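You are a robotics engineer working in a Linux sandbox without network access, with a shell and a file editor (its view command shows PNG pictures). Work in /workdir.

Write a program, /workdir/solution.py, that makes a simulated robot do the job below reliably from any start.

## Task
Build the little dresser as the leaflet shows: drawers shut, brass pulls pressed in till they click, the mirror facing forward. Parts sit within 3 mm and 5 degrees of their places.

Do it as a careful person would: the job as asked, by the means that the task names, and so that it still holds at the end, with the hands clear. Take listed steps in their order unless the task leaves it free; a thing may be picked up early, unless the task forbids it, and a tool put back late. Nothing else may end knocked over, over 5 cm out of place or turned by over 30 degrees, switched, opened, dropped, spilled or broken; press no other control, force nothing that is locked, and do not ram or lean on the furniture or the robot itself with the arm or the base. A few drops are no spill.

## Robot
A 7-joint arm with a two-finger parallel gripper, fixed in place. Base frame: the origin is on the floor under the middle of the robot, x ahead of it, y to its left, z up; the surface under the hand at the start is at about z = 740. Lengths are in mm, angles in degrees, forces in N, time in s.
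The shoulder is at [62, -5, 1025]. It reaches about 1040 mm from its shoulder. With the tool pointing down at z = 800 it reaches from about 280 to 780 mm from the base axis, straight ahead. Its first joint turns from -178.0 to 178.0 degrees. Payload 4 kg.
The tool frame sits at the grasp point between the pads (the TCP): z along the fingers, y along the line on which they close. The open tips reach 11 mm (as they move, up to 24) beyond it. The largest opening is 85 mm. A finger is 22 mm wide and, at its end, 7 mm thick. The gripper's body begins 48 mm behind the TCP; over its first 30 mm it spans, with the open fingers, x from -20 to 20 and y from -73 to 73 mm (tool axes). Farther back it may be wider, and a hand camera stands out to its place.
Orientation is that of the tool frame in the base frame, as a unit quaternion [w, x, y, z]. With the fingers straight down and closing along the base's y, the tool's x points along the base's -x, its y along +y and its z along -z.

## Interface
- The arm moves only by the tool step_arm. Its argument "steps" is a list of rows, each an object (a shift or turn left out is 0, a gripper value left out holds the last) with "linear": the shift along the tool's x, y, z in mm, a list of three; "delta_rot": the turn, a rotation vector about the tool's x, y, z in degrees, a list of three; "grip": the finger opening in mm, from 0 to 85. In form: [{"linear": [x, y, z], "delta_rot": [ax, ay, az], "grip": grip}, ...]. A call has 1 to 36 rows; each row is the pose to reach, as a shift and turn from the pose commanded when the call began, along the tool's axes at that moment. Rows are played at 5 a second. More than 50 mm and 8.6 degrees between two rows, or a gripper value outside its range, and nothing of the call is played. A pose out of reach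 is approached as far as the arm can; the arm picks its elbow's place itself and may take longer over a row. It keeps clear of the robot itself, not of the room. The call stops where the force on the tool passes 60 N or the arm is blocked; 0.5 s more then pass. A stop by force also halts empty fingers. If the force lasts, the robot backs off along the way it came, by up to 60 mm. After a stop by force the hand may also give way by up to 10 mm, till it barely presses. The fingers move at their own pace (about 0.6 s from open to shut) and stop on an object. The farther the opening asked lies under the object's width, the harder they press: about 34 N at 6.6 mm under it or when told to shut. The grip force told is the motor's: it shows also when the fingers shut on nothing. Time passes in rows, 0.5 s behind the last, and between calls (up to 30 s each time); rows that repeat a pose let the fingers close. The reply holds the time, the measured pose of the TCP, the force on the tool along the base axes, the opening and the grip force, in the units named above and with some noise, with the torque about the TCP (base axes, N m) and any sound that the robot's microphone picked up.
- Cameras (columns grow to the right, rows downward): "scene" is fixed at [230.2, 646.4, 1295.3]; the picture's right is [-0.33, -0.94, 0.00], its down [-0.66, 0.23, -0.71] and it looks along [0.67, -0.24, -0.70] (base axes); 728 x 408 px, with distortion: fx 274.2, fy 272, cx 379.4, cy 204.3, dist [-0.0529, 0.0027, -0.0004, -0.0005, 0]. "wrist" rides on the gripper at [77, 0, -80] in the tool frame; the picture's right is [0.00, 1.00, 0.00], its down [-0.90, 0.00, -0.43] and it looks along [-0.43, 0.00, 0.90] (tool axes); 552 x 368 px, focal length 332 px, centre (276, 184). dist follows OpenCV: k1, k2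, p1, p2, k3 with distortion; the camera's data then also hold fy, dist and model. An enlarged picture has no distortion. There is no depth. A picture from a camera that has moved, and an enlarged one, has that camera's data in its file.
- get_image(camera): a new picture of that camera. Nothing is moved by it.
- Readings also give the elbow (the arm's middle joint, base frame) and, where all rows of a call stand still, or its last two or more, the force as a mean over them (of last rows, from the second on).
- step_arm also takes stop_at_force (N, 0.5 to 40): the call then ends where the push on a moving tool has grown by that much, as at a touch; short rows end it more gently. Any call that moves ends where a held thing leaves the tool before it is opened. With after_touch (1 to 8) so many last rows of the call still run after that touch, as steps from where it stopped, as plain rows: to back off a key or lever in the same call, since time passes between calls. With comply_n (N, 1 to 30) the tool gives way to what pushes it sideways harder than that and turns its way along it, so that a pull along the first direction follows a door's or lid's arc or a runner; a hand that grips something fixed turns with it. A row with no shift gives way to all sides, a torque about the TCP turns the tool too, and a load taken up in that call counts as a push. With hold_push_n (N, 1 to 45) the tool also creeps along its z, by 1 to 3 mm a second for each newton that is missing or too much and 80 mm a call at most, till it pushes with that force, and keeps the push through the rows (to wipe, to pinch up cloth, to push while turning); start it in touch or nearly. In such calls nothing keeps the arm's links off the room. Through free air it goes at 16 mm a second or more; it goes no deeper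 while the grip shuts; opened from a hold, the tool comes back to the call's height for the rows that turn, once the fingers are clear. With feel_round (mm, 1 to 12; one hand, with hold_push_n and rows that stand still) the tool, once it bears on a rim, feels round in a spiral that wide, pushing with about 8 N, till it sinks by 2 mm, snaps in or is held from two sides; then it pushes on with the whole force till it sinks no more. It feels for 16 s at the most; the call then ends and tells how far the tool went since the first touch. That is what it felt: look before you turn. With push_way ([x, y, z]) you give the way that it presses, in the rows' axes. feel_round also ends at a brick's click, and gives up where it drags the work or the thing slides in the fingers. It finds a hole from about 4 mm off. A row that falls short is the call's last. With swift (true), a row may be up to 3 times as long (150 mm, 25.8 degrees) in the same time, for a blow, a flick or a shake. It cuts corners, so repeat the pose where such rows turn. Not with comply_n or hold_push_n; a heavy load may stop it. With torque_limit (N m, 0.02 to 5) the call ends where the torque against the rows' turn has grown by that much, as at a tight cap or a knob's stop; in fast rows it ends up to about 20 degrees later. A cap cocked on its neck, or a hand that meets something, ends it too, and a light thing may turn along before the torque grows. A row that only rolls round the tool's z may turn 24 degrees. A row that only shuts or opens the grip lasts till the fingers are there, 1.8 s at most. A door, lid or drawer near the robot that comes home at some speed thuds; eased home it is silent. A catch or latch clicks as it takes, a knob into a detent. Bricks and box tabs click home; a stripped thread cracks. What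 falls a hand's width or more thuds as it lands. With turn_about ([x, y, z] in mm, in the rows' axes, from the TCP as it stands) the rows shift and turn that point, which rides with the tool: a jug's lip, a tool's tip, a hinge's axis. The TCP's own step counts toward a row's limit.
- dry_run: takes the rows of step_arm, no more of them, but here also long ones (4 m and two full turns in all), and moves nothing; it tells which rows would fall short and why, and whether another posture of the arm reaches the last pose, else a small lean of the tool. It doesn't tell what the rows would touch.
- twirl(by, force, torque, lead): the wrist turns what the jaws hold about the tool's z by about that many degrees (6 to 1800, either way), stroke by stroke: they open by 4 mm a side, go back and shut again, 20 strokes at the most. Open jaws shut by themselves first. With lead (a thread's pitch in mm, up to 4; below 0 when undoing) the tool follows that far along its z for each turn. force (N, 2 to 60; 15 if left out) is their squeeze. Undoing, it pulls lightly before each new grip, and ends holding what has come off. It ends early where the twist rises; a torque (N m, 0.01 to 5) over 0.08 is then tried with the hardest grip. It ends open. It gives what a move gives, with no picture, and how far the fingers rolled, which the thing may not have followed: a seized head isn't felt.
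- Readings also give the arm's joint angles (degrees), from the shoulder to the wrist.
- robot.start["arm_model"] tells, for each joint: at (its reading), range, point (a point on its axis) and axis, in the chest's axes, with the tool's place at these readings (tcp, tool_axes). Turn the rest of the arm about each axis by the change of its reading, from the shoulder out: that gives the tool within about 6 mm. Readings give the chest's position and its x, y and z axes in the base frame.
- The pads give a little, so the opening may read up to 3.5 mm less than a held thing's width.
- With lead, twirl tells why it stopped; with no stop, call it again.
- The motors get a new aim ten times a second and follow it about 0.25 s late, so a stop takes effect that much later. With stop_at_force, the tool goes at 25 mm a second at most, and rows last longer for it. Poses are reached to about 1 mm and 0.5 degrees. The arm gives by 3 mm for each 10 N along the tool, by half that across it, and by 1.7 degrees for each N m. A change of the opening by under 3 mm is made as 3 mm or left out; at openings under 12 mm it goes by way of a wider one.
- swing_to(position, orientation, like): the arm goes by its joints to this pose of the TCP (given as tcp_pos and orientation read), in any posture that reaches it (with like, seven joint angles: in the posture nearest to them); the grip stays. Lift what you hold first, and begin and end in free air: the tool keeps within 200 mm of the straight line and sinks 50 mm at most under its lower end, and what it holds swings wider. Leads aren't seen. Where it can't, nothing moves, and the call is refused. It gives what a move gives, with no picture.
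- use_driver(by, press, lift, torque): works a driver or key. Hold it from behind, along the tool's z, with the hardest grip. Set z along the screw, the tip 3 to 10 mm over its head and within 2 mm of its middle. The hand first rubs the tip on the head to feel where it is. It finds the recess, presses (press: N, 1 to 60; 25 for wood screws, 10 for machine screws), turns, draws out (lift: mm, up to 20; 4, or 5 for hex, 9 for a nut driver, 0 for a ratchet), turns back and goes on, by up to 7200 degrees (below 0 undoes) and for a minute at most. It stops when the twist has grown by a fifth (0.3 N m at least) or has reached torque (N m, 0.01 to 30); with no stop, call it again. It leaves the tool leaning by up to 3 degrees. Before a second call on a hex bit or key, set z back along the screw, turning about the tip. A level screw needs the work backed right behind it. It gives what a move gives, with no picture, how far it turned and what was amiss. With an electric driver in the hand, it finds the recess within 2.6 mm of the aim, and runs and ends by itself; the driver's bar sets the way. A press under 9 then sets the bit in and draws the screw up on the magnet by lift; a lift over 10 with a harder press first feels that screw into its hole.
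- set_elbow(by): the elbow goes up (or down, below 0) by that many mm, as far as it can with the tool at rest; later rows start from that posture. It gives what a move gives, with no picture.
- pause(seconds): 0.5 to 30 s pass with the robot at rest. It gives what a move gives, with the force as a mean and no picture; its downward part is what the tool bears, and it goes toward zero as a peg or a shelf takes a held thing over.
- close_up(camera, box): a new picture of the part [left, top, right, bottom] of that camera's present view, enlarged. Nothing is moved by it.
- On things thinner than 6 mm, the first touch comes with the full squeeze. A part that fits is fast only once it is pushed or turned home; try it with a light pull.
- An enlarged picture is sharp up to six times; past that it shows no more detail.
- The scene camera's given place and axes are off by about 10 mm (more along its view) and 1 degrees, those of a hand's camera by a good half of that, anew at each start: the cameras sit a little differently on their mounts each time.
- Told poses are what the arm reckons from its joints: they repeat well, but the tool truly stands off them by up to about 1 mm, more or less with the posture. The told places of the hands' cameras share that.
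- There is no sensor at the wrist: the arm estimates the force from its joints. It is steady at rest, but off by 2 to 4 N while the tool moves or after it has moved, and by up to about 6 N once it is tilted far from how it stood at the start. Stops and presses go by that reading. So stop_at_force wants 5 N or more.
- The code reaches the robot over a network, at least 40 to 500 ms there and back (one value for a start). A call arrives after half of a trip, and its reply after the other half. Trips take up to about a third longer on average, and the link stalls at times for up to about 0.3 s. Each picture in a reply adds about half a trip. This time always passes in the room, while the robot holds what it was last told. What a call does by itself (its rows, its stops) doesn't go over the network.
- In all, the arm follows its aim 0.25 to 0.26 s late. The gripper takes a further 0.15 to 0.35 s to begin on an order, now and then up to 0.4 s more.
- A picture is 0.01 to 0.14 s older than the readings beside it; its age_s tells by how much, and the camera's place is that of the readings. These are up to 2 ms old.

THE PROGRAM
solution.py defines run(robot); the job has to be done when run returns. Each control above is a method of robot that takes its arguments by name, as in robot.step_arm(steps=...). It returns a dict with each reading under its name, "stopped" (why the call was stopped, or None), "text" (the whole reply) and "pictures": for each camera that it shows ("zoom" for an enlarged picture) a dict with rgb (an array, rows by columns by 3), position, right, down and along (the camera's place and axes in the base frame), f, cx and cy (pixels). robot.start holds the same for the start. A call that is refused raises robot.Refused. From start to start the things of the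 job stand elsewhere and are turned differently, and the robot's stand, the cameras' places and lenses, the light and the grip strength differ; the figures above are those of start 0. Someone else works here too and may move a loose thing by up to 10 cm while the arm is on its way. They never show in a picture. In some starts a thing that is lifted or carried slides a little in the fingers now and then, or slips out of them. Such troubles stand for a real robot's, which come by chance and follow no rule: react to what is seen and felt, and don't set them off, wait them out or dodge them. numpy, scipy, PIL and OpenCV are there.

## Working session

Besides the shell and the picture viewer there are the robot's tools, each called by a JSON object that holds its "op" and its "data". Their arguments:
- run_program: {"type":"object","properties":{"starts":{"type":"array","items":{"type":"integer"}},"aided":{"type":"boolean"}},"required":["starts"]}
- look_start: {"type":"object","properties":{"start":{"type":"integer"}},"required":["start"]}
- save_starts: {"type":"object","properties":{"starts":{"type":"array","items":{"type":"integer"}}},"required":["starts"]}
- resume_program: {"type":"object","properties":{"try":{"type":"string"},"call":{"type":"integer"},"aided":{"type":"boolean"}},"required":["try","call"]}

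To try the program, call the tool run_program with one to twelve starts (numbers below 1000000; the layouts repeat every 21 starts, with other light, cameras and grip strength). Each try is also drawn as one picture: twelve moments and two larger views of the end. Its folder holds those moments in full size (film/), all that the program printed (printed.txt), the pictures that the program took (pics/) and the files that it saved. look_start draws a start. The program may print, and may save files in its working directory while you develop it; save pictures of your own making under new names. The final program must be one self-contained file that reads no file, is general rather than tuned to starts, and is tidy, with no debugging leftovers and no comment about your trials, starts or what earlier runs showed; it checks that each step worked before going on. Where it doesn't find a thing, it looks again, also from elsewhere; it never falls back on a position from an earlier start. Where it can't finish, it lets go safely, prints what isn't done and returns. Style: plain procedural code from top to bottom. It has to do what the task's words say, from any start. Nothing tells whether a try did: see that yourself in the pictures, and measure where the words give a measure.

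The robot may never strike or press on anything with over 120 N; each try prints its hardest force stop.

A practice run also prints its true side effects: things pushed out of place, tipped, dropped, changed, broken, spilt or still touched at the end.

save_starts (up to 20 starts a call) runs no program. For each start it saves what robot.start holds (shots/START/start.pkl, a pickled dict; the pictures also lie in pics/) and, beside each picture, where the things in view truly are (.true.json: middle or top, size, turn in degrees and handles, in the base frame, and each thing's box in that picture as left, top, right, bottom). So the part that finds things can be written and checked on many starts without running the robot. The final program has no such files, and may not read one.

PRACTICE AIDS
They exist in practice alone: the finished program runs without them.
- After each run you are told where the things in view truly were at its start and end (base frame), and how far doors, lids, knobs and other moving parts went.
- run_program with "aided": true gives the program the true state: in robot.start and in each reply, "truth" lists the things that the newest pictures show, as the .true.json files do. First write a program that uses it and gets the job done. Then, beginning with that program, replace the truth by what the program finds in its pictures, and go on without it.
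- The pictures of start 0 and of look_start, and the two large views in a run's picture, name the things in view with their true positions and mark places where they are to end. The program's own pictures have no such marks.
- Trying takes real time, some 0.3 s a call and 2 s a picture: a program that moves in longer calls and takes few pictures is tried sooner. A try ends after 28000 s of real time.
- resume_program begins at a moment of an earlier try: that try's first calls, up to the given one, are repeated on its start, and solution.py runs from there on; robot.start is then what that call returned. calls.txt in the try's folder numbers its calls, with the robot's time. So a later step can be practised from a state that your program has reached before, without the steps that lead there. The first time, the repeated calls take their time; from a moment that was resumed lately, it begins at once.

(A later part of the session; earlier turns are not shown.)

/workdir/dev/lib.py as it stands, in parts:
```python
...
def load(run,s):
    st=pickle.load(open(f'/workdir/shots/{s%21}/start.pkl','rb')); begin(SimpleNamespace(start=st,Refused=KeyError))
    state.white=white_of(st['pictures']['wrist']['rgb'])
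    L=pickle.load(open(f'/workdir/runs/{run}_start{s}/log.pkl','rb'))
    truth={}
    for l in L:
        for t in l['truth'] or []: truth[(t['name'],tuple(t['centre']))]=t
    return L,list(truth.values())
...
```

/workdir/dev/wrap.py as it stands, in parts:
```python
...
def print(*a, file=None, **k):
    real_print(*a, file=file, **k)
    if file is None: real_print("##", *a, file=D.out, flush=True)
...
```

```bash
cd /workdir && export OMP_NUM_THREADS=1 && python3 /tmp/c2.py 2>&1 | grep -E '^(111|132|14[6-9]|15[0-9]) '; python3 - <<'E'
import pickle
s=pickle.load(open('/workdir/shots/153/start.pkl','rb'))
print({k:v for k,v in s.items() if k not in('pictures','arm_model')})
print({k:v for k,v in s['pictures']['wrist'].items() if k!='rgb'})
print(s['arm_model'])
E
sed -n 140,420p src/d_sight.py
```

```text
111 [-0.5   0.62 -0.3  -0.08 -0.   -0.08] [448.7, -101.1, 1060.5] 331.8
132 [-1.07 -0.17 -0.37 -0.03  0.09  0.08] [525.1, -138.2, 998.4] 331.8
146 [-0.06 -0.63  0.04  0.01  0.1   0.09] [542.7, -22.6, 1006.6] 331.8
147 [-0.33 -0.07  0.17  0.07 -0.02  0.09] [538.8, 67.9, 987.1] 331.8
148 [ 0.46 -0.09  0.16  0.02  0.04 -0.06] [489.3, -236.3, 1063.7] 331.8
149 [-0.29 -0.08 -0.09  0.04 -0.11  0.09] [518.6, 46.1, 1005.2] 331.8
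150 [ 0.56 -0.27 -0.14  0.11 -0.03  0.08] [139.4, 438.3, 1011.0] 331.8
151 [-0.04  0.03 -0.14  0.06 -0.1  -0.01] [434.1, 150.2, 1034.7] 331.8
152 [-0.05  0.04 -0.25 -0.03 -0.03  0.  ] [304.7, -344.2, 1061.6] 331.8
153 [ 0.79  0.01 -2.51  0.02 -0.05  0.01] [510.6, -194.4, 1037.5] 331.8
154 [ 0.14 -0.02  0.04  0.07  0.03  0.02] [472.6, -241.1, 1014.5] 331.8
155 [ 0.05 -0.06  0.14  0.01  0.03  0.04] [376.6, 284.0, 999.5] 331.8
156 [ 0.13  0.03  0.23 -0.01  0.09 -0.01] [542.1, -39.0, 983.1] 331.8
157 [-0.39 -0.14 -0.38  0.03 -0.06 -0.  ] [302.0, 296.0, 984.1] 331.8
{'stopped': None, 'text': 'time: 0.0\ntcp_pos: [510.6, -194.4, 1037.5]\norientation: [0.001, 0.0, 1.0, -0.001]\nwrist_force: [0.0, 0.0, 0.0]\nft_torque: [0.0, 0.0, 0.0]\ngripper_width: 85.2\ngrip_force: 0.2\njoint angles: [-0.2, 28.1, 38.8, 76.1, -17.3, 81.6, -141.9]\nelbow: [260.8, -7.2, 1394.1]\nchest position: [-0.2, -0.1, 1024.9]\nchest axes: [[1.0, -0.0002, 0.0], [0.0002, 1.0, 0.0], [0.0, 0.0, 1.0]]', 'time': 0.0, 'tcp_pos': [510.6, -194.4, 1037.5], 'orientation': [0.001, 0.0, 1.0, -0.001], 'wrist_force': [0.0, 0.0, 0.0], 'ft_torque': [0.0, 0.0, 0.0], 'gripper_width': 85.2, 'grip_force': 0.2, 'joint angles': [-0.2, 28.1, 38.8, 76.1, -17.3, 81.6, -141.9], 'elbow': [260.8, -7.2, 1394.1], 'chest position': [-0.2, -0.1, 1024.9], 'chest axes': [[1.0, -0.0002, 0.0], [0.0002, 1.0, 0.0], [0.0, 0.0, 1.0]]}
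{'position': array([ 434.3, -194.3, 1114.9]), 'right': array([-2.0e-04,  1.0e+00, -1.6e-03]), 'down': array([9.021e-01, 9.000e-04, 4.316e-01]), 'along': array([ 0.4316, -0.0014, -0.9021]), 'f': 331.8, 'cx': 276.0, 'cy': 184.0, 'age_s': 0.039}
{'at': [-0.19, 28.05, 38.75, 76.13, -17.32, 81.57, -141.91], 'range': [[-175.0, 175.0], [-126.0, 126.0], [-175.0, 175.0], [2.0, 145.0], [-175.0, 175.0], [-117.0, 117.0], [-175.0, 175.0]], 'point': [[60.0, 0.0, -128.4], [60.0, -5.4, 0.0], [158.9, -12.1, 185.7], [261.4, -7.4, 369.4], [427.3, -129.7, 337.5], [509.9, -194.2, 322.1], [510.3, -194.2, 154.7]], 'axis': [[0.0, 0.0, 1.0], [0.0032, 1.0, 0.0], [-0.4703, 0.0015, -0.8825], [0.5549, 0.7781, -0.2944], [-0.7789, 0.6102, 0.1445], [0.6167, 0.7872, 0.0003], [-0.0019, 0.0011, 1.0]], 'slides': [False, False, False, False, False, False, False], 'tcp': [510.6, -194.4, 12.6], 'tool_axes': [[-1.0, -0.0002, -0.0019], [-0.0002, 1.0, -0.0011], [0.0019, -0.0011, -1.0]]}
    return apply(view.camera, np.c_[flat, np.ones(len(flat))])


def pixel_index(view, pixels):
    """Row and column of the nearest pixels; those outside fall on the blanked border."""
    spots = np.clip(np.rint(pixels), 0, np.array(view.free.shape[::-1]) - 1).astype(int)
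    return spots[..., 1], spots[..., 0]


def cast(eye, points, things):
    """Where rays from the eye through the points first hit (1 is at the point), and what colour."""
    rays = points - eye
    first = np.where(rays[:, 2] < 0, (state.table - 2 - eye[2]) / np.minimum(rays[:, 2], -1e-6), 1e6)
    colour = np.full(len(rays), GREY)
    for name, frame in things.items():
        boxes = boxes_of(name)
        start, ways = apply(inverse(frame), eye), rays @ frame[:3, :3] + 1e-9
        low, high = ((boxes[:, i:6:2] - start) / ways[:, None] for i in (0, 1))
        enter, leave = np.minimum(low, high).max(2), np.maximum(low, high).min(2)
        enter[(enter >= leave) | (enter < 0)] = np.inf
        nearer = enter.min(1) < first
        first[nearer], colour[nearer] = enter.min(1)[nearer], boxes[enter.argmin(1), 6][nearer]
    return first, colour


def things_near(point, distance=260):
    return {name: frame for name, frame in state.poses.items()
            if np.linalg.norm(frame[:2, 3] - point[:2]) < distance or name == state.held}


def edge_lines(name, things, view, reach):
    """Short search lines across those edges of one of the things that should show in a view.

    Along each line, `evidence` tells how well an edge between the expected colours shows.
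    """
    points, ways, outward, numbers = EDGES[kind_of(name)]
    camera, frame = view.camera, things[name]
    seen = apply(inverse(camera) @ frame, points)
    pixels = project(view, seen)
    along = project(view, apply(inverse(camera) @ frame, points + ways)) - pixels
    length = np.linalg.norm(along, axis=1) + 1e-9
    spaced = np.diff(np.floor(np.cumsum(np.minimum(length * 1.5 / 5, 1))), prepend=0) > 0
    keep = np.nonzero(spaced & view.free[pixel_index(view, pixels)] & (seen[:, 2] > 30))[0]
    keep = keep[cast(camera[:3, 3], apply(frame, (points + outward)[keep]), things)[0] > 0.999]
    if len(keep) < 4:
        return None
    seen, pixels, along = seen[keep], pixels[keep], along[keep] / length[keep, None]
    edge = numbers[keep] + 1000 * list(things).index(name)
    normal = along[:, ::-1] * (-1, 1)

    probes = pixels + np.array([-3.5, -1.2, 1.2, 3.5])[:, None, None] * normal
    beyond_a, a, b, beyond_b = cast(camera[:3, 3], rays_of(view, probes), things)[1].reshape(4, -1)
    stride = 0.5 if reach <= 8 else 1.0
    steps = np.arange(-int(reach), int(reach) + 0.1, stride)
    spots = (pixels[:, None] + steps[:, None] * normal[:, None]).astype(np.float32)
    gx, gy = (sum(cv2.remap(slope, (spots + by * along[:, None]).astype(np.float32), None,
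                            cv2.INTER_LINEAR) for by in (-1.5, 0, 1.5)) / 3 for slope in view.slopes)
    across = np.linalg.norm(gx * normal[:, None, :1] + gy * normal[:, None, 1:], axis=2)
    strength = across ** 3 / ((gx ** 2 + gy ** 2).sum(2) + 1e-6)
    before, after = (pixel_index(view, spots + by * normal[:, None]) for by in (-2, 2))
    a0, a1, b0, b1 = (view.colours[(*at, colour[:, None])] for colour in (a, b) for at in (before, after))
    border = np.maximum(a0 * (1 - a1) * (a != GREY)[:, None], b1 * (1 - b0) * (b != GREY)[:, None])
    agreement = np.where((a == b)[:, None], 0.5 * np.maximum(a0, a1), border)
    evidence = strength / (strength + 0.05) * (0.15 + 0.85 * agreement)
    keep = (a != b) | ((a == beyond_a) & (b == beyond_b))
    return SimpleNamespace(view=view, steps=steps, **{key: value[keep] for key, value in dict(
        seen=seen, pixels=pixels, normal=normal, edge=edge,
        strength=strength, evidence=evidence, border=a != b).items()})


def sensitivity(lines, pivot):
    """How many pixels each edge point moves along its line per mm and per degree at the pivot."""
    x, y, z = lines.seen.T
    nx, ny = lines.normal.T
    to_pivot = inverse(pivot) @ lines.view.camera
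    way = (np.c_[nx, ny, -(nx * x + ny * y) / z] * (lines.view.focus / z)[:, None]) @ to_pivot[:3, :3].T
    return np.c_[way, np.radians(np.cross(apply(to_pivot, lines.seen), way))]


def nearest_edges(lines, width):
    """For each line the offset of the likeliest edge, and how much it counts."""
    left, middle, right = lines.strength[:, :-2], lines.strength[:, 1:-1], lines.strength[:, 2:]
    worth = lines.evidence[:, 1:-1] * ((middle >= left) & (middle > right))
    best = np.arange(len(worth)), (worth / (1 + (lines.steps[1:-1] / width) ** 2)).argmax(1)
    fine = 0.5 * (left - right)[best] / np.minimum((left - 2 * middle + right)[best], -1e-9)
    return lines.steps[1:-1][best[1]] + np.clip(fine, -1, 1) * np.diff(lines.steps)[0], worth[best]


def with_riders(name, frame):
    """A thing's pose, with those of the parts that are in it or on it."""
    return {name: frame, **{part: frame @ place for part, place in state.riders.get(name, {}).items()}}


def note(name, frame):
    """Notes where a thing is; what rides on it goes along."""
    state.poses.update(with_riders(name, frame))
    for stand, riders in state.riders.items():
        if name in riders:
            riders[name] = inverse(state.poses[stand]) @ frame


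def fit(name, frame, views, spread, pivot=None, alone=False):
    """Fits a thing's edges to the views, from a guess that may be off by `spread` at the pivot.

    The edges of what rides on it count too, unless it is fitted `alone`.  Gives the pose, the
    share of the expected edges that were found there, and the matches.
    """
    pivot = frame if pivot is None else pivot
    spread = np.array(spread, float)
    error = np.zeros(6)

    def lines_now(scale):
        group = with_riders(name, moved(pivot, error) @ inverse(pivot) @ frame)
        things = {**things_near(frame[:3, 3]), **group}
        doubt = 2.5 * scale * (spread[:3].max() + 1.5 * spread[3:].max())
        found = [edge_lines(part, things, view, np.clip(doubt * view.focus / np.linalg.norm(
            middle_of(part, place) - view.camera[:3, 3]), 5, 60))
            for part, place in group.items() for view in views if part == name or not alone]
        return [(lines, sensitivity(lines, moved(pivot, error))) for lines in found
                if lines and len(lines.seen)]

    for scale in (1, 0.6, 0.3, 0.12):
        draws = state.random.normal(size=(1200, 6)) * spread * scale
        draws[:300] *= 0.3
        score = -0.5 * (((error + draws) / spread) ** 2).sum(1)
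        for lines, slope in lines_now(scale):
            moves = slope @ draws.T
            width = np.maximum(0.3 * moves.std(1), 0.8)[:, None, None]
            fade = 1 + ((lines.steps[:, None] - lines.steps) / width) ** 2
            cells = np.rint((moves - lines.steps[0]) / np.diff(lines.steps)[0]).astype(int)
            score += 2 * np.take_along_axis((lines.evidence[:, None] / fade).max(2),
                                            np.clip(cells, 0, len(lines.steps) - 1), 1).sum(0)
        error += draws[np.argsort(-score)[:4]].mean(0)

    for width in (2.5, 1.5, 1.2):
        matches = [(lines, slope, *nearest_edges(lines, width)) for lines, slope in lines_now(0)]
        if not matches:
            return frame, 0, []
        slope, gap, worth = (np.concatenate(column) for column in list(zip(*matches))[1:])
        scale = np.concatenate([m[0].view.focus / m[0].seen[:, 2] for m in matches])
        noise = np.hypot(0.5, 0.25 * scale)
        # Each edge may be off as a whole, by its rounding or its lighting.
        edge = np.unique(np.concatenate([m[0].edge for m in matches]), return_inverse=True)[1]
        terms = np.c_[slope, np.eye(edge.max() + 1)[edge] * np.hypot(0.2, 0.2 * scale)[:, None]]
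        firmness = np.r_[spread ** -2, np.ones(edge.max() + 1)]
        step = np.zeros(6)
        for _ in range(5):
            weight = 4 * worth / (1 + ((gap - slope @ step) / (width * noise)) ** 2) ** 2
            step = np.linalg.solve(terms.T * weight @ terms + np.diag(firmness), terms.T @ (weight * gap)
                                   - firmness * np.pad(error, (0, edge.max() + 1)))[:6]
        error += step
    border = np.concatenate([m[0].border for m in matches])
    hit = (np.abs(gap - slope @ step) < 2.2 * noise) & (worth > np.where(border, 0.15, 0.08))
    counts = np.where(border, 1, 0.3)
    return moved(pivot, error) @ inverse(pivot) @ frame, counts @ hit / (counts.sum() + 2), matches


def colour_match(name, frame, view, moves=np.zeros((1, 3)), rays=300):
    """How well a view shows the colours of a thing at this pose, for each of some small shifts."""
    things = with_riders(name, frame)
    targets = []
    for part, place in things.items():
        boxes = boxes_of(part)
        picks = boxes[state.random.integers(len(boxes), size=rays // len(things))]
        targets.append(apply(place, state.random.uniform(picks[:, 0:6:2] - 8, picks[:, 1:6:2] + 8)))
    targets = np.concatenate(targets)
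    colour = cast(view.camera[:3, 3], targets, things)[1]
    middle = middle_of(name, frame)
    pixels = pixels_of(view, targets) + (pixels_of(view, middle + moves) - pixels_of(view, middle))[:, None]
    weight = (colour != GLASS) / np.maximum(np.bincount(colour)[colour], rays / 12)
    return view.colours[(*pixel_index(view, pixels), colour)] @ weight / max(weight.sum(), 2)


def best_view(point, views):
    """The view that shows the surroundings of a point most freely."""
    ring = point + 70 * np.array(list(product((-1, -0.4, 0.4, 1), (-1, -0.4, 0.4, 1), (0,))))
    return max(views, key=lambda view: view.free[pixel_index(view, pixels_of(view, ring))].mean()
               - np.linalg.norm(view.camera[:3, 3] - point) / 3000)


def search(name, views, around, radius):
    """A few poses on the table, best first, at which the views show the colours of a thing."""
    rest = RESTING.get(kind_of(name), np.eye(4))
    middle = middle_of(name, rest)
    group = with_riders(name, rest)
    own = np.setdiff1d(np.concatenate([boxes_of(part)[:, 6] for part in group]), (GREY, GLASS))
    others = obstacles(without=[*group, "table", "leaflet"])
    square = np.array(list(product(np.linspace(-1, 1, 9), np.linspace(-1, 1, 9), (0,))))
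    found = []
    for x, y in product(np.arange(-radius, radius + 1, 50), repeat=2):
        spot = np.array([around[0] + x, around[1] + y, state.table + middle[2]])
        if (not 180 < np.linalg.norm((spot - state.shoulder)[:2]) < 950
                or clearance(shift(*spot), np.array([[-1, 1, -1, 1, -99, 1]]), others) < 0):
            continue
        view = best_view(spot, views)
        at = pixel_index(view, pixels_of(view, spot + max(35, middle[2]) * square))
        if (view.colours[at][:, own.astype(int)].sum(1) * view.free[at]).mean() > 0.08:
            for yaw in range(0, 360, 10):
                frame = shift(*spot) @ turn(z=yaw) @ shift(*-middle) @ rest
                scores = colour_match(name, frame, view, 24 * square)
                found.append((scores.max(), shift(*24 * square[scores.argmax()]) @ frame))
    distinct = []
    for score, frame in sorted(found, key=lambda entry: -entry[0]):
        if score < 0.55 or len(distinct) == 4:
            break
        if (all(d > 40 or a > 35 for d, a in (apart(frame, other) for other in distinct))
                and clearance(frame, boxes_of(name), others) > -12):
            distinct.append(frame)
    return distinct


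def face_right_way(name, view):
    """Turns the noted top or pull holder half round if its holes or pins show on the other side."""
    def fitness(frame):
        if name == "top":
            holes = pixels_of(view, apply(frame, list(product((-72, -68, 68, 72), (35, 39), (20,)))))
            return -view.rgb[pixel_index(view, holes)][view.free[pixel_index(view, holes)], 0].mean()
        heads = apply(frame, list(product((-46, -34, -6, 6, 34, 46), (-10, -7), (16,))))
        return view.colours[pixel_index(view, pixels_of(view, heads))][:, BRASS].mean()

    if name in ("top", "pull holder"):
        note(name, max(state.poses[name], state.poses[name] @ turn(z=180), key=fitness))


def find(name, views, around, radius):
    """Looks for a thing on the table and notes its pose; tells whether it was found."""
    best_merit, best = 0.9 if name == "leaflet" else 1.25, None
    for frame in search(name, views, around, radius):
        view = best_view(middle_of(name, frame), views)
        for spread in ((6, 6, 8, 0.4, 0.4, 4), (2, 2, 3, 0.4, 0.4, 1.5)):
            frame, share, _ = fit(name, frame, [view], spread)
        merit = share + colour_match(name, frame, view, rays=2000)[0]
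        if merit > best_merit:
            best_merit, best = merit, (frame, view)
    if best:
        note(name, best[0])
        face_right_way(name, best[1])
        note(name, resting(name, state.poses[name]))
    return best is not None


def pad_middle(view):
    """How far beside the TCP the pads' middle shows, by the lines where rubber and metal meet."""
    opening = state.reply["gripper_width"]
    lines = []
    for side in (-1, 1):
        y, z = np.meshgrid(side * (opening / 2 + np.arange(-1, 4.5, 0.1)),
                           tips(opening) - np.arange(10, 30))
        pixels = pixels_of(view, apply(view.tool, np.stack([np.full(y.shape, 11), y, z], 2)))
        light = cv2.remap(view.rgb.mean(2), pixels.astype(np.float32), None, cv2.INTER_CUBIC).mean(0)
        lines.append(np.average(y[0], weights=np.maximum(np.gradient(light), 1e-3) ** 3))
    return np.mean(lines)


def solve_errors(sightings, plinth):
    """Notes the errors of the camera's mount and of the joints that suit the fits of all views.

    Gives the plinth's pose, and by how many pixels the worst view is still off.
    """
    def misses(x):
        found = []
        for frame, (lines, _, gap, worth) in sightings:
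            view = lines.view
            camera = moved(view.told @ standoff(view.joints, np.pad(x[12:], 1)) @ MOUNT, x[:6])
            seen = apply(inverse(camera) @ moved(plinth, x[6:12]) @ inverse(frame) @ view.camera, lines.seen)
            miss = ((project(view, seen) - lines.pixels) * lines.normal).sum(1) - gap
            found.append(miss * np.sqrt(worth))
        return found

    spread = np.r_[3.5, 3.5, 7, 0.4, 0.4, 0.4, 20, 20, 0.5, 0.03, 0.03, 5, 5 * [0.1]]
    x = least_squares(lambda x: np.concatenate([*misses(x), x / spread]), np.zeros(17),
                      loss="soft_l1", f_scale=0.7).x
    state.camera_error, state.joint_errors = moved(np.eye(4), x[:6]), np.pad(x[12:], 1)
    return moved(plinth, x[6:12]), max(np.median(np.abs(miss)) for miss in misses(x))


def upright(frame):
    return shift(*frame[:3, 3]) @ turn(z=bearing(frame[:3, 0]))


def resting(name, frame):
```

```bash
cd /workdir && grep -n "MOUNT\|\.told\|corrected(\|view_of(\|measured()" src/*.py && sed -n 420,700p src/d_sight.py
```

```text
src/c_arm.py:8:MOUNT = shift(77, 0, -80) @ turn(y=-25.5) @ turn(z=90)
src/c_arm.py:21:    state.aim = measured()
src/c_arm.py:88:def measured():
src/c_arm.py:197:    state.aim = measured() if reply["stopped"] else aim
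src/c_arm.py:234:    return apart(measured(), goal)[0]
src/d_sight.py:90:def corrected(view):
src/d_sight.py:92:    view.tool = view.told @ standoff(view.joints, state.joint_errors)
src/d_sight.py:93:    view.camera = view.tool @ MOUNT @ state.camera_error
src/d_sight.py:97:def view_of(shot):
src/d_sight.py:100:    view = corrected(SimpleNamespace(
src/d_sight.py:101:        told=pose(shot["position"], axes.as_rotvec(degrees=True)) @ inverse(MOUNT),
src/d_sight.py:107:            corners = apply(inverse(MOUNT @ state.camera_error), list(product(*box[:6].reshape(3, 2))))
src/d_sight.py:124:        view = view_of(state.robot.get_image(camera="wrist")["pictures"]["wrist"])
src/d_sight.py:126:        view = view_of(state.robot.close_up(camera="wrist", box=box)["pictures"]["zoom"])
src/d_sight.py:403:            camera = moved(view.told @ standoff(view.joints, np.pad(x[12:], 1)) @ MOUNT, x[:6])
src/e_round.py:11:    camera = tool @ MOUNT
src/e_round.py:34:        camera = tool @ MOUNT
src/e_round.py:163:                frame, share, matches = fit("plinth", frame, [corrected(view)], spread)
src/e_round.py:186:            state.aim = measured()
src/e_round.py:187:            state.pad_middle = np.median([pad_middle(corrected(view)) for view in views])
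src/f_plan.py:28:            camera = tool @ MOUNT
src/g_job.py:184:    state.grasp = state.taken = state.at_first = centred(inverse(measured()) @ frame, hold)
src/g_job.py:215:    move_to_stand(name, stand, measured() @ state.grasp)
src/g_job.py:271:        if ("snap" in state.sounds or still_out(name, measured()) > 5
src/g_job.py:291:    return still_out(name, measured()) < slack
src/g_job.py:297:    behind = (inverse(plinth @ PLACES[name]) @ measured() @ state.grasp)[1, 3]
src/g_job.py:383:    views = [corrected(view) for view in views]
def resting(name, frame):
    """The nearest pose in which the thing rests on the table."""
    return (shift(z=state.table - frame[2, 3]) @ upright(frame)
            @ RESTING.get(kind_of(name), np.eye(4)))
```

```bash
cd /workdir && cat src/g_job.py
```

```text
# ---------------------------------------------------------------- measuring at close range

# How far a part may sit off its place in the dresser, or in its stand: shifts, then turns.
PLAY = {"left side": (0.4, 0.4, 0.2, 0.1, 0.5, 0.3), "right side": (0.4, 0.4, 0.2, 0.1, 0.5, 0.3),
        "back": (0.5, 0.4, 0.3, 0.3, 0.1, 0.2), "drawer": (0.8, 0.6, 0.4, 0.2, 0.1, 0.3),
        "top": (0.5, 0.5, 0.3, 0.1, 0.1, 0.3), "pull": (0.3, 0.5, 0.3, 0.3, 0.3, 0.3),
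        "post": (0.3, 0.3, 0.2, 1.5, 1.5, 1), "mirror": (1.5, 0.5, 0.3, 2, 0.2, 0.4)}
STOCK_PLAY = {"left side": (0.6, 2, 0.3, 0.2, 1, 0.4), "right side": (0.6, 2, 0.3, 0.2, 1, 0.4),
              "back": (3, 1, 0.3, 4, 0.1, 0.6), "mirror": (3, 1, 0.3, 3, 0.1, 0.6),
              "post": (0.5, 0.5, 0.2, 2, 2, 1.5)}

# How a part may move between the pads (down, aside, and turning): in a good hold, and in a poor one.
SLIDES = [*product((0, 5, 10, 15, 20), (0, -5, 5), (0,)), *product((0,), (0,), (-8, -5, -2.5, 2.5, 5, 8))]
SWAYS = SLIDES + list(product((0, -8), (0,), range(-44, 45, 4)))


def zoom_on(view, points, margin=15):
    """An enlarged view of these points."""
    pixels = pixels_of(view, points)
    size = np.array(view.free.shape[::-1], float)
    low, high = np.clip(pixels.min(0) - margin, 0, size), np.clip(pixels.max(0) + margin, 0, size)
    half = size * np.clip(((high - low) / size).max(), 0.25, 0.6) / 2
    middle = np.clip((low + high) / 2, half, size - half)
    return look(box=list(np.r_[middle - half, middle + half]))


def brass_share(name, frame, view):
    """How much of a pull at this pose shows as brass."""
    points = apply(frame, SKINS["pull"][0])
    at = pixel_index(view, pixels_of(view, 0.8 * points + 0.2 * middle_of(name, frame)))
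    return view.colours[at][view.free[at], BRASS].sum() / max(view.free[at].sum(), 100)


def sight_pull(name, view):
    """Measures a pull that lies in its pocket or loose; tells whether it is there."""
    frame, miss = state.poses[name], 0
    if stand_of(name) == name:
        spread = (5, 5, 0, 0, 0, 10) if name in state.stances else (1.5, 1.5, 0.3, 1, 0, 3)
        frame, miss = fit_pull(name, [frame], [zoom_on(view, corners_of(name, frame), 50)], spread)
        note(name, frame)
    return miss < (0.4 if name in state.stances else 0.8) and brass_share(name, frame, view) > 0.4


def sight_stock(name):
    """Measures a waiting part from above it; tells whether it is still about where it was."""
    stand, kind = stand_of(name), kind_of(name)
    views = [look()]
    if stand != name and not refine(stand, views):
        there = False
        if find_again(stand):
            return False
    elif kind == "pull":
        there = sight_pull(name, views[0])
    elif stand == name and name in state.stances and state.stances[name][2, 2] > 0.99:
        there = refine(name, views)
        if not there and find_again(name):
            return False
    else:
        views.append(zoom_on(views[0], corners_of(name, state.poses[name])))
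        spread = STOCK_PLAY[kind] if stand != name and state.stances[name][2, 2] > 0.99 else (
            (1, 1, 1, 0.6, 0.6, 0.6) if name not in state.stances else (2.5, 2.5, 2.5, 2, 2, 2))
        frame, share, _ = fit(name, state.poses[name], views, spread)
        there = share > 0.4
        note(name, frame)
    if not there:
        lose(name, state.poses[name])
        raise Trouble(f"the {name} is not where it was")
    return True


def sight_racked(name):
    """Measures how far along its slot a panel stands, and how it leans; if far, it counts as loose."""
    views = views_of(name, state.poses[name], 320, 2)
    refine("rack", views)
    middle = middle_of(name, state.poses[name])
    foot = pose((*middle[:2], state.table + 10), (0, 0, bearing(state.poses["rack"][:3, 0])))
    guesses = [foot @ turn(y=lean) @ inverse(foot) @ state.poses[name] for lean in range(-28, 29, 7)]
    frame, share, _ = max((fit(name, guess, views, (4, 4, 1, 2.5, 2.5, 1), foot) for guess in guesses),
                          key=lambda result: result[1])
    if share > 0.5 and apart(frame, state.poses[name])[1] > 10:
        del state.stances[name]
        move_to_stand(name, None, frame)
    elif share > 0.5:
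        note(name, frame)


def sight_dresser(name, views):
    """Measures the dresser, and the parts that are to take this one in."""
    frame, share, _ = fit("plinth", state.poses["plinth"], views, (1.5, 1.5, 0.5, 0.15, 0.15, 0.7))
    if share < 0.3:
        raise Trouble("the dresser is not where it was")
    note("plinth", frame)
    for host in hosts_of(name):
        if host != "plinth":
            note(host, fit(host, state.poses[host], views, PLAY[kind_of(host)])[0])


def nearest_foot(name, view):
    """The lowest of the held part's edge points that the view shows."""
    points = apply(state.poses[name], EDGES[kind_of(name)][0] + EDGES[kind_of(name)][2])
    points = points[view.free[pixel_index(view, pixels_of(view, points))]
                    & (cast(view.camera[:3, 3], points, {name: state.poses[name]})[0] > 0.999)]
    return points[points[:, 2] < points[:, 2].min(initial=1e6) + 10]


def sight_held(name, moves=()):
    """Measures how the part sits in the fingers; gives the views.

    It is also looked for where it would be after each of these moves between the pads.
    """
    views = [look()]
    if kind_of(name) == "pull":
        return views
    tool = views[0].tool
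    pads = tool @ state.hold.patch @ turn(y=bearing(-tool[2, 2::-2]))
    droop = 1.2 if kind_of(name) == "drawer" else 0.3

    def after(down, aside, by):
        guess = moved(pads, (aside, 0, down, 0, by, 0)) @ inverse(pads) @ tool @ state.taken
        spread = (2 if aside or by else 0.5, 0.7, 2 if down or by else 0.6, droop, 0.5 + abs(by) / 30, 0.3)
        return fit(name, guess, views, spread, pads)[0]

    if moves:
        frames = [after(*move) for move in moves]
        best = np.argmax([proof(name, frame, views[0]) + 2.5 * (i == 0) for i, frame in enumerate(frames)])
        if best or apart(tool @ state.taken, frames[0])[0] > 2:
            state.taken = centred(inverse(tool) @ frames[best], state.hold)
            state.poses[name] = tool @ state.taken
    foot = nearest_foot(name, views[0])
    if kind_of(name) not in BULKY and len(foot):
        views.append(zoom_on(views[0], foot, 60))
    aside = 0.3 if name == "mirror" else 1.2
    frame, share, _ = fit(name, tool @ state.taken, views, (aside, 0.7, 0.6, droop, 0.5, 0.3), pads)
    state.grasp, state.poses[name] = inverse(tool) @ frame, frame
    if not moves and share < state.share - 0.1:
        return sight_held(name, SLIDES)
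    if moves == SLIDES and share < 0.62:
        return sight_held(name, SWAYS)
    state.share = share
    return views


# ---------------------------------------------------------------- handling the parts

BULKY = ("drawer", "top")

# Where a part is tried next if it does not enter: for one that goes in downward, and level.
NUDGES = (((0, 0), (0, 0), (0, -1.5), (0, 1.5), (1.3, -0.7), (-1.3, -0.7), (1.3, 0.7), (-1.3, 0.7)),
          ((0, 0), (0, 1.8), (0, 0), (0, 3.6), (0, -1.5), (1.3, 1), (-1.3, 1), (0, 5.4)))


def go_to(goal, *later):
    if not travel(goal, *later):
        raise Trouble("no clear way for the arm")


def centred(grasp, hold):
    """The grasp nearest to this one in which the part lies flat between the pads, as in the hold."""
    miss = offset(np.eye(4), grasp @ hold.tool)
    return pose((miss[0], state.pad_middle, miss[2]), miss[3:] * (0, 1, 0)) @ inverse(hold.tool)


def take(name, hold):
    """Takes a part up; tells whether it was still about where the hold was planned for."""
    grip(max(60, hold.opening))
    planned = picking(name, straightened(name) @ hold.skew, hold)
    go_to(*planned)
    if not sight_stock(name):
        return False
    frame = straightened(name) @ hold.skew
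    above, on, lifted = picking(name, frame, hold)
    if apart(planned[1], on)[0] > 10:
        return False
    grip(hold.opening)
    deeper = 1.5 * (kind_of(name) == "pull")
    if creep(on @ shift(z=-20), 8, pace=5) > 2.5 or creep(shift(z=-deeper) @ on, 7) > 2.5 + deeper:
        slide(above)
        raise Trouble(f"the fingers were stopped on their way to the {name}")
    less, more = (4, 2) if np.allclose(hold.skew, np.eye(4)) else (9, 22)
    if not max(hold.width - less, 3) < grip(0) < hold.width + more:
        grip(hold.opening)
        slide(above)
        raise Trouble(f"the fingers missed the {name}")
    state.grasp = state.taken = state.at_first = centred(inverse(measured()) @ frame, hold)
    move_to_stand(name, None, frame)
    state.held, state.hold = name, hold
    lift(name, lifted[2, 3] - on[2, 3])
    return True


def lift(name, least):
    """Lifts the held part free; a panel in a poor hold may swing down, so it goes high and is measured."""
    poor = name in PANELS and state.hold.lever < np.inf
    rises = np.array([shift(z=least + up) @ state.aim for up in range(0, 141, 20)])
    room = room_along(rises, obstacles())
    reached = [i == 0 or posture(rise, state.aim)[1] > 0 and room[:i + 1].min() > min(room[0], 0) - 3
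               for i, rise in enumerate(rises)]
    merits = (np.clip(room, 0, 6) + poor * np.arange(len(rises))) * reached
    if creep(rises[merits.argmax()], 20, pace=4) > 3:
        raise Trouble(f"the {name} does not come free")
    if poor:
        sight_held(name, SWAYS)
        state.at_first = state.grasp


def sag():
    """How far the held part seems to have slid down in the fingers."""
    before, now = (middle_of(state.held, state.aim @ grasp)[2] for grasp in (state.at_first, state.grasp))
    return max(before - now, 0)


def let_go(name, stand):
    """Opens the fingers and draws the hand back."""
    state.held = None
    move_to_stand(name, stand, measured() @ state.grasp)
    grip(state.hold.opening)
    creep(state.aim @ shift(z=-HOVER), 12, pace=5)


def wriggle(name, pose_at, start, end, way, swing):
    """Feeds the held part in slowly, swinging it a little to all sides; tells whether it went."""
    middle = shift(*middle_of(name))
    tools = []
    for i, out in enumerate(np.arange(start, end, -0.125)):
        aside = np.zeros(3)
        aside[way == 0] = swing * np.sin(2 * np.pi * i / np.array([11, 8]))
        wobble = pose(aside, (0, 0, 0.55 * np.sin(2 * np.pi * i / 6.3)))
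        tools.append(pose_at(out) @ middle @ wobble @ inverse(middle) @ inverse(state.grasp))
    return follow(tools, stop_at_force=7)


def set_down(name, rest):
    """Brings the held part to a resting place and lets go."""
    spot = inverse(state.poses[rest.stand]) @ rest.frame if rest.stand else None
    depth = HANDLING[kind_of(name)].lift if rest.stand else 0

    def pose_at(out):
        return shift(z=out) @ (upright(state.poses[rest.stand]) @ spot if rest.stand else rest.frame)

    def tool(out):
        return pose_at(out) @ inverse(state.grasp)

    go_to(tool(depth + 35), tool(0))
    for attempt in range(4):
        if kind_of(name) != "pull":
            views = sight_held(name, SLIDES)
            if rest.stand and views[0].camera[2, 2] < -0.6:
                refine(rest.stand, views, (1.5, 1.5, 0.4, 0.1, 0.1, 0.6))
        if creep(tool(depth + 5), 6, pace=4) < 2 or not rest.stand:
            if attempt:
                wriggle(name, pose_at, depth + 2, depth - 4, np.array([0, 0, 1]), attempt / 2)
            if creep(tool(-2.5 - sag()), 5, pace=1) < 7 + sag() + 2 * attempt or not rest.stand:
                slide(shift(z=0.7) @ state.aim)
                let_go(name, rest.stand)
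                rest_at(name, rest, pose_at(0))
                return sight_racked(name) if rest.stand == "rack" else None
        slide(tool(depth + 12), 3)
    state.balks.append(rest.stand)
    raise Trouble(f"the {name} could not be set down")


def still_out(name, tool):
    """How far the held part is from its place, along its way in, with the tool at this pose."""
    return (inverse(place_of(name)) @ tool @ state.grasp)[:3, 3] @ HANDLING[kind_of(name)].way


def press_home(name, tool):
    """Pushes the held pull into its hole; tells whether it clicked."""
    creep(tool(-1), 8, pace=1.5)
    for out in range(-3, -12, -2):
        if ("snap" in state.sounds or still_out(name, measured()) > 5
                or np.linalg.norm(state.reply["wrist_force"]) > 14):
            break
        slide(tool(out), 2)
    return "snap" in state.sounds


def push_home(name, tool, slack):
    """Pushes the held part home; tells whether it came within `slack` of its place.

    A wide part that meets something at one end turns between the pads before any force is felt.
    """
    how = HANDLING[kind_of(name)]
    if kind_of(name) in ("back", "top", "mirror"):
        before = state.grasp
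        creep(tool(max(how.looks[-1] - 21, -1.5)), 7, pace=1.5)
        sight_held(name, SLIDES)
        if abs(offset(inverse(before), inverse(state.grasp))[4]) > 1.8:
            return False
    creep(tool(-2.5 - sag() * how.way[2]), 8, pace=2)
    return still_out(name, measured()) < slack


def take_up_play(name):
    """Draws a seated part forward within its play, since pushing the drawers in sets all back."""
    plinth = upright(state.poses["plinth"])
    behind = (inverse(plinth @ PLACES[name]) @ measured() @ state.grasp)[1, 3]
    creep(shift(*-np.clip(behind + 0.4, -1.8, 1.8) * plinth[:3, 1] + (0, 0, 0.7)) @ state.aim, 6, pace=0.5)


def put_in(name, chosen):
    """Brings the held part to its place, pushes it home and lets go."""
    how = HANDLING[kind_of(name)]
    aside = np.zeros(3)

    def pose_at(out):
        return on_way_in(name, out) @ shift(*aside) @ chosen.spin

    def tool(out):
        return pose_at(out) @ inverse(state.grasp)

    def sight(moves=()):
        views = sight_held(name, moves)
        if kind_of(name) not in BULKY:
            sight_dresser(name, views)

    go_to(*(lane_of(name) @ chosen.spin @ inverse(state.grasp)))
    sight(SLIDES)
    for here, there in zip(how.looks, how.looks[1:]):
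        for force in (6, 8):
            if creep(tool(here), force) < 2 and creep(tool(there), force, pace=3) < 2:
                break
            slide(tool(here), 3)
            sight(SLIDES)
        else:
            slide(tool(how.looks[0]), 3)
            raise Trouble(f"the {name} met something on its way in")
        sight()
    state.sounds = ""
    mouth = how.looks[-1] - 5
    for attempt, aside[how.way == 0] in enumerate(NUDGES[abs(how.way[1])]):
        creep(tool(mouth + 3), 7)
        if attempt or kind_of(name) in ("back", "mirror"):
            wriggle(name, pose_at, mouth + 2, mouth - 3.5, how.way, 1.0 if attempt else 0.3)
        # A part that is stopped again and again, well inside, has slid down unseen and is home.
        slack = np.clip(mouth - 4, 3.5, 16) if attempt > 1 and how.way[2] else 3.5
        if press_home(name, tool) if kind_of(name) == "pull" else push_home(name, tool, slack):
            if name in ("top", "mirror"):
                take_up_play(name)
            return let_go(name, "plinth")
        back = (how.looks[-1] - still_out(name, state.aim)) * place_of(name)[:3, :3] @ how.way
        slide(shift(*back) @ state.aim, 3)
        sight(SLIDES)
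    slide(tool(how.looks[0]), 3)
    raise Trouble(f"the {name} does not go into its place")


def shows_in_place(name, views):
    """Measures a part that was let go; tells whether it sits in its place."""
    note(name, place_of(name))
    sight_dresser(name, views)
    if kind_of(name) == "pull":
        return max(brass_share(name, place_of(name), view) for view in views) > 0.25
    frame, share, _ = fit(name, place_of(name), views, np.maximum(PLAY[kind_of(name)], 0.7))
    note(name, frame)
    return share > 0.55


def check(name):
    """Looks at a part that was put in, if need be also from elsewhere."""
    if not (shows_in_place(name, [look()]) or shows_in_place(name, views_of(name, place_of(name), 330, 3))):
        lose(name, state.poses[name])
        raise Trouble(f"the {name} does not show in its place")


def unseen_parts(views):
    """The parts of the dresser whose edges should show in these views, but do not."""
    found = []
    for name in state.riders["plinth"]:
        _, share, matches = fit(name, state.poses[name], views, np.maximum(PLAY[kind_of(name)], 0.7))
        if share < 0.5 and sum(lines.border.sum() for lines, *_ in matches) > 30:
            found.append(name)
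    return found


# ---------------------------------------------------------------- the job

def prepare():
    """Finds the kit, and how the camera sits on the hand."""
    state.white = white_of(state.robot.start["pictures"]["wrist"]["rgb"])
    views = survey()
    calibrate()
    views = [corrected(view) for view in views]
    for name in LOOSE[1:]:
        if name in state.poses:
            refine(name, [best_view(middle_of(name, state.poses[name]), views)], (6, 6, 0.5, 0.1, 0.1, 1.5))
    state.outline = np.concatenate([corners_of(name, frame)[:, :2] for name, frame in state.poses.items()])
    choose_front()


def preview(name):
    """Measures the dresser from near the pose in which a bulky part will hide it."""
    above = (place_of(name) @ (shift(z=60) if name == "top" else shift(y=35, z=100))
             @ ways_in(name, name)[0].hold.tool)
    sight_dresser(name, views_from([shift(z=up) @ above for up in (30, 0, 60)], 1))


def withdraw():
    """Draws the hand out from among the things, by the roomiest way."""
    if state.held:
        sight_held(state.held, SLIDES)
    else:
        grip(np.clip(state.reply["gripper_width"], 30, 85))
    others = obstacles()
    if room_along(state.aim[None], others)[0] < 25:
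        ways = [-state.aim[:3, 2], np.array([0, 0, 1]), -state.poses["plinth"][:3, 1]]
        paths = [np.array([shift(*far * way) @ state.aim for far in (5, 10, 20, 35, 50)]) for way in ways]
        creep(max(paths, key=lambda path: np.minimum(room_along(path, others), 10).sum())[-1], 15, pace=4)


def put_aside(ways=None):
    """Sets the held part down where it can be taken again, if possible in one of these ways."""
    look()
    hold = hold_of(inverse(state.grasp), state.hold.width, state.hold.opening, 0, lever=state.hold.lever)
    chosen = detour(state.held, ways, hold)
    if chosen.merit < HOPELESS:
        raise Impasse(f"there is no place to set the {state.held} down")
    set_down(state.held, chosen.rest)


def push_along(name, start, end):
    """Pushes a part that lies flat along by its edge, and looks where it is then."""
    before = state.poses[name]
    grip(50)
    go_to(shift(z=40) @ start, start, end)
    if creep(start, 6, pace=2) > 1:
        slide(shift(z=1) @ state.aim)
    creep(end @ inverse(start) @ state.aim, 8, pace=4)
    slide(shift(z=40) @ state.aim)
    lose(name, end @ inverse(start) @ before)
    seek(name)
    if np.linalg.norm(middle_of(name, state.poses[name]) - middle_of(name, before)) < 12:
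        raise Impasse(f"the {name} cannot be pushed along")


def recover():
    """Empties the hand, finds what is missing, and measures the things on the table anew."""
    withdraw()
    if state.held:
        put_aside()
    for name in list(state.lost):
        seek(name)
        distance, angle = apart(state.poses[name], state.poses["plinth"] @ PLACES[name])
        if distance < 3 and angle < 4 and kind_of(name) != "pull":
            move_to_stand(name, "plinth", state.poses[name])
    views = views_of("plinth", state.poses["plinth"], 450, 2)
    if not refine("plinth", views, (6, 6, 0.5, 0.1, 0.1, 3)) and not find_again("plinth"):
        raise Impasse("the dresser is not to be found")
    for name in unseen_parts(views):
        check(name)


def advance(name):
    """Makes one move towards having a part in its place."""
    part, chosen = plan(name)
    if chosen.merit < HOPELESS:
        if stand_of(part) == part:
            if part in PANELS and (ends := way_to_push(part)):
                return push_along(part, *ends)
            lose(part, state.poses[part])
        raise Impasse(f"there is no way to take the {part}")
    if kind_of(name) in BULKY and not chosen.rest:
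        preview(name)
    if not take(part, chosen.hold):
        return
    if not chosen.rest:
        put_in(name, chosen)
    elif apart(inverse(state.grasp), chosen.hold.tool)[1] > 5 and part in PANELS:
        put_aside(ways_in(name, name) if part == name else None)
    else:
        set_down(part, chosen.rest)


def parts_left():
    return [name for name in STEPS if stand_of(name) != "plinth"]


def build(name):
    """Gets a part into its place, trying anew after a mishap; one that has come out goes first."""
    troubled, impasses, state.doubt, state.balks = False, 0, 0, []
    for _ in range(30):
        try:
            if troubled:
                recover()
            troubled = False
            step = min([name, *parts_left()], key=STEPS.index)
            if step in parts_left():
                advance(step)
            if step not in parts_left():
                check(step)
                if step == name:
                    return
        except state.mishaps as trouble:
            print(f"At the {name}: {trouble}.")
            troubled = True
            impasses += 1 if isinstance(trouble, Impasse) else 0.5 * bool(state.held)
            state.doubt = min(state.doubt + 5 * (not state.lost), 25)
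            if impasses >= 4:
                break
    raise Trouble(f"the {name} could not be put in")


def inspect():
    """Takes the hand clear of the dresser and measures the parts' shifts and turns off their places."""
    keep_above(200)
    state.unseen = 0
    grip(85)
    views = views_of("plinth", shift(z=90) @ state.poses["plinth"], 400, 3)
    refine("plinth", views)
    misses = {}
    for name in STEPS:
        if kind_of(name) != "pull":
            middle = shift(*middle_of(name))
            note(name, fit(name, state.poses[name], views, np.maximum(PLAY[kind_of(name)], 0.7))[0])
            misses[name] = offset(upright(state.poses["plinth"]) @ PLACES[name] @ middle,
                                  state.poses[name] @ middle)
    return misses


def touch_up(name, shifts):
    """Takes hold of a part that sits in the dresser, and makes small shifts along the plinth's axes."""
    way = ways_in(name, name)[0]
    above, on, _ = picking(name, state.poses[name] @ way.spin, way.hold)
    grip(way.hold.opening)
    go_to(above, on)
    if creep(on, 7, pace=3) < 2.5 and abs(grip(0) - way.hold.width) < 3:
        for by in shifts:
            creep(shift(*state.poses["plinth"][:3, :3] @ by) @ state.aim, 8, pace=0.5)
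        grip(way.hold.opening)
    creep(above, 12, pace=5)


def finish():
    """Centres the mirror and shuts drawers that have come out; tells which parts are still amiss."""
    misses = inspect()
    for _ in range(2):
        touches = {name.replace("drawer", "pull"): [(0, 0.5 - miss[1], 0)]
                   for name, miss in misses.items() if kind_of(name) == "drawer" and miss[1] < -2}
        if abs(misses["mirror"][0]) > 1.3:
            touches["mirror"] = [(0, 0, 3), (-misses["mirror"][0], 0, 0), (0, 0, -3)]
        for name, shifts in touches.items():
            touch_up(name, shifts)
        if touches:
            misses = inspect()
    return [name for name, miss in misses.items()
            if np.linalg.norm(miss[:3]) > 3 or np.linalg.norm(miss[3:]) > 5]


def give_up():
    """Sets down what is held, or else lowers it till it touches, and takes the hand out of the way."""
    try:
        withdraw()
        if state.held:
            put_aside()
    except state.mishaps as trouble:
        print(f"While clearing away: {trouble}.")
    try:
        if state.held:
            creep(shift(z=state.table - state.aim[2, 3]) @ state.aim, 6, pace=4)
            let_go(state.held, None)
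        keep_above(200)
    except state.mishaps as trouble:
        print(f"While clearing away: {trouble}.")


def run(robot):
    begin(robot)
    try:
        prepare()
        for name in STEPS:
            build(name)
        amiss = finish()
        print(f"Not quite in place: {', '.join(amiss)}." if amiss else "The dresser is built.")
    except state.mishaps as trouble:
        print(f"Stopped, since {trouble}. Not put in: {', '.join(parts_left())}.")
        give_up()
```

```bash
cd /workdir && cat src/e_round.py; cat runs/037_start153/printed.txt | head -40
```

```text
# ---------------------------------------------------------------- looking round

LOOSE = ("plinth", "drawer 1", "drawer 2", "drawer 3", "top", "rack", "post holder", "pull holder",
         "leaflet")
SWEEPS = (np.linspace(-45, 85, 5), np.linspace(-70, 110, 7))


def viewpoint(point, heading, slant, distance):
    """The tool's pose from which the camera looks at a point, `slant` off the vertical."""
    tool = downward(heading, slant + 25.5)
    camera = tool @ MOUNT
    return shift(*(point - distance * camera[:3, 2] - camera[:3, 3])) @ tool


def views_from(tools, most=99):
    """Views from the first of these poses that the arm can get to."""
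    views = []
    for tool in tools:
        if (len(views) < most and posture(tool)[1] > 3
                and room_along(tool[None], obstacles())[0] > 20 and travel(tool)):
            views.append(look())
    return views


def views_of(name, frame, distance, most):
    """A few views from above of a thing at this pose, from ways that differ."""
    point = middle_of(name, frame)
    screens = {other: place for other, place in things_near(point).items()
               if other not in with_riders(name, frame)}
    outward = bearing(point - state.shoulder)
    views, ways = [], []
    for slant, heading in ((-5, 0), *product((-28, 25), (70, -70, 0, 110, -110, 35, -35, 150, -150))):
        tool = viewpoint(point, outward + heading, slant, distance)
        camera = tool @ MOUNT
        if (len(views) < most and all(way @ camera[:3, 2] < 0.93 for way in ways)
                and cast(camera[:3, 3], point[None], screens)[0] > 1 - 60 / distance
                and (found := views_from([tool]))):
            views += found
            ways.append(camera[:3, 2])
    return views


def keep_above(height):
    """Lifts the hand over a height above the table and keeps it there, since things stand unseen."""
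    state.unseen = 0
    if height and apply(state.aim, hand_corners(state.opening))[:, 2].min() < state.table + height + 20:
        plain = shift(*state.aim[:3, 3]) @ downward(bearing(state.aim[:3, 3] - state.shoulder))
        for tool, reach in product((state.aim, plain), (700, 550, 450)):
            if travel(waypoint(tool, state.table + height + 100, reach)):
                break
    state.unseen = height


def sweep(azimuths):
    """Views of the whole table, the near half first."""
    views = []
    for reach, slant, order in ((420, -5, 1), (720, 25, -1)):
        views += views_from([viewpoint(
            apply(turn(z=azimuth), (reach, 0, state.table)) + state.shoulder * (1, 1, 0),
            azimuth, slant, 530) for azimuth in azimuths[::order]])
    return views


def survey():
    """Sweeps the camera over the table until all things of the kit are found."""
    views = []
    for azimuths in SWEEPS:
        views += sweep(azimuths)
        missing = [name for name in LOOSE
                   if name not in state.poses and not find(name, views, state.shoulder, 900)]
        if not missing:
            break
    if set(missing) - {"leaflet"}:
        raise Trouble(f"not found: {', '.join(missing)}")
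    state.unseen = 0
    return views


def find_again(name):
    """Looks for a thing that is no longer where it stood on the table; tells whether it was found."""
    before = state.poses[name]
    middle = middle_of(name, before)
    keep_above(0 if name in STEPS else 180)
    views, found = [], False
    for distance, most, radius in ((480, 1, 150), (540, 3, 300)):
        if not found:
            views += views_of(name, before, distance, most)
            found = bool(views) and find(name, views, middle, radius)
    if found and name == "plinth" and apart(before, state.poses[name])[1] > 90:
        note(name, state.poses[name] @ turn(z=180))
    state.unseen = 0
    return found


def track_down(name, spot):
    """Looks for a part round a spot, from afar and then from near; gives its pose if it shows."""
    distance = 130 + np.linalg.norm(np.ptp(corners_of(name), axis=0))
    keep_above(150)
    views = views_of(name, shift(*spot[:2], state.table + 20) @ shift(*-middle_of(name)),
                     300 + distance / 2, 3)
    guess = None
    for _ in range(3):
        for stand in STOCK if views and guess is None else ():
            place = state.poses[stand][:3, 3]
            if near(place, spot) and not refine(stand, views, (5, 5, 0.5, 0.1, 0.1, 4)):
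                find(stand, views, place, 100)
        frame, share = locate(name, views, spot, guess) if views else (None, 0)
        if frame is None or not -5 < middle_of(name, frame)[2] - state.table < 330:
            break
        if guess is not None and np.linalg.norm(middle_of(name, frame) - spot) < 40:
            return frame if share > 0.3 and len(views) > 1 else None
        spot, guess, state.poses[name], state.unseen = middle_of(name, frame), frame, frame, 0
        close = views_of(name, frame, distance, 4)
        views = close if len(close) > 1 else close + views
        del state.poses[name]
    return None


def likely_spots(name):
    """Where a missing part last was, and then where sweeps over the table show its colours."""
    last = state.lost[name]
    yield last
    for azimuths in SWEEPS:
        keep_above(150)
        found = [patch for view in sweep(azimuths) for patch in patches(name, view)
                 if np.linalg.norm((patch.place - state.shoulder)[:2]) < 950]
        if "leaflet" in state.poses:
            leaflet = solids(state.poses["leaflet"], boxes_of("leaflet"))
            found = [patch for patch in found if patch.place[2] < state.table + 25
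                     or clearance(shift(*patch.place), np.zeros((1, 6)), leaflet)[0] > 12]
        for _ in range(3):
            if found:
                spot = max(found, key=lambda patch: min(patch.area / bulk_of(name), 0.7)
                           - np.linalg.norm(patch.place - last) / 1000).place
                found = [patch for patch in found if np.linalg.norm(patch.place - spot) > 100]
                yield spot


def seek(name):
    """Finds a missing part and notes how it lies."""
    frame = next((frame for frame in (track_down(name, spot) for spot in likely_spots(name))
                  if frame is not None), None)
    state.unseen = 0
    if frame is None:
        raise Impasse(f"the {name} is not to be found")
    del state.lost[name]
    note(name, tidied(name, bedded(name, frame) if name in PANELS else frame))
    if kind_of(name) == "pull" and state.poses[name][2, 2] > 0.9999:
        state.stances[name] = np.eye(4)


def reconcile(views, plinth):
    """Fits the plinth in each view and solves for the arm's errors, twice over.

    Gives the plinth's pose, and by how many pixels the views still disagree.
    """
    wide, narrow = ((9, 9, 9, 0.8, 0.8, 1.5), (5, 5, 5, 0.8, 0.8, 1)), ((2, 2, 2, 0.5, 0.5, 0.5),)
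    for spreads in (wide + narrow, narrow):
        sightings = []
        for view in views:
            frame = plinth
            for spread in spreads:
                frame, share, matches = fit("plinth", frame, [corrected(view)], spread)
            if share > 0.5:
                sightings.append((frame, matches[0]))
        if len(sightings) < max(4, len(views) - 2):
            return plinth, np.inf
        plinth, miss = solve_errors(sightings, resting("plinth", plinth))
    return plinth, miss


def calibrate():
    """Finds the errors of the camera's mount and of the joints, from views all round the plinth."""
    for tolerance in (0.6, 0.9, 1.2):
        plinth = resting("plinth", state.poses["plinth"])
        outward = bearing(plinth[:3, 3] - state.shoulder)
        views = views_from([viewpoint(
            apply(shift(*plinth[:3, 3]) @ turn(z=outward), (x, y, 0)), outward + heading, slant, distance)
            for heading, slant, distance, x, y in (
                (130, 0, 320, 0, 0), (90, -25, 350, 0, -50), (45, 0, 290, -50, 40),
                (0, 15, 310, 50, -60), (0, -25, 400, 0, 70), (-45, -25, 350, -60, -40),
                (-90, 5, 300, 60, 30), (-130, -15, 330, 0, 0), (-60, -20, 200, -30, -50),
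                (0, -20, 190, 50, 40), (60, -20, 200, -40, 50))])
        plinth, miss = reconcile(views, plinth)
        if miss < tolerance:
            state.aim = measured()
            state.pad_middle = np.median([pad_middle(corrected(view)) for view in views])
            return note("plinth", resting("plinth", plinth))
        state.camera_error, state.joint_errors = np.eye(4), np.zeros(7)
        if not find_again("plinth"):
            break
    raise Trouble("the views of the plinth do not agree")


def refine(name, views, spread=(2.5, 2.5, 0.7, 0.15, 0.15, 1)):
    """Measures a thing on the table anew; tells whether it is still about where it was."""
    before = resting(name, state.poses[name])
    frame, share, _ = fit(name, before, views, spread)
    if share < 0.65 and name == "rack":
        frame, share, _ = max((frame, share, None), fit(name, before, views, spread, alone=True),
                              key=lambda result: result[1])
    if share > 0.5:
        note(name, frame)
    return share > 0.5


At the right side: the fingers were stopped on their way to the right side.
At the right side: the right side met something on its way in.
At the right side: the right side could not be set down.
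At the right side: the right side could not be set down.
At the right side: the right side could not be set down.
At the right side: the right side could not be set down.
At the right side: the right side met something on its way in.
At the right side: the right side met something on its way in.
At the right side: the fingers were stopped on their way to the right side.
At the right side: the right side met something on its way in.
Stopped, since the right side could not be put in. Not put in: right side, left side, back, drawer 1, drawer 2, drawer 3, top, pull 1, pull 2, pull 3, post 1, post 2, mirror.
```

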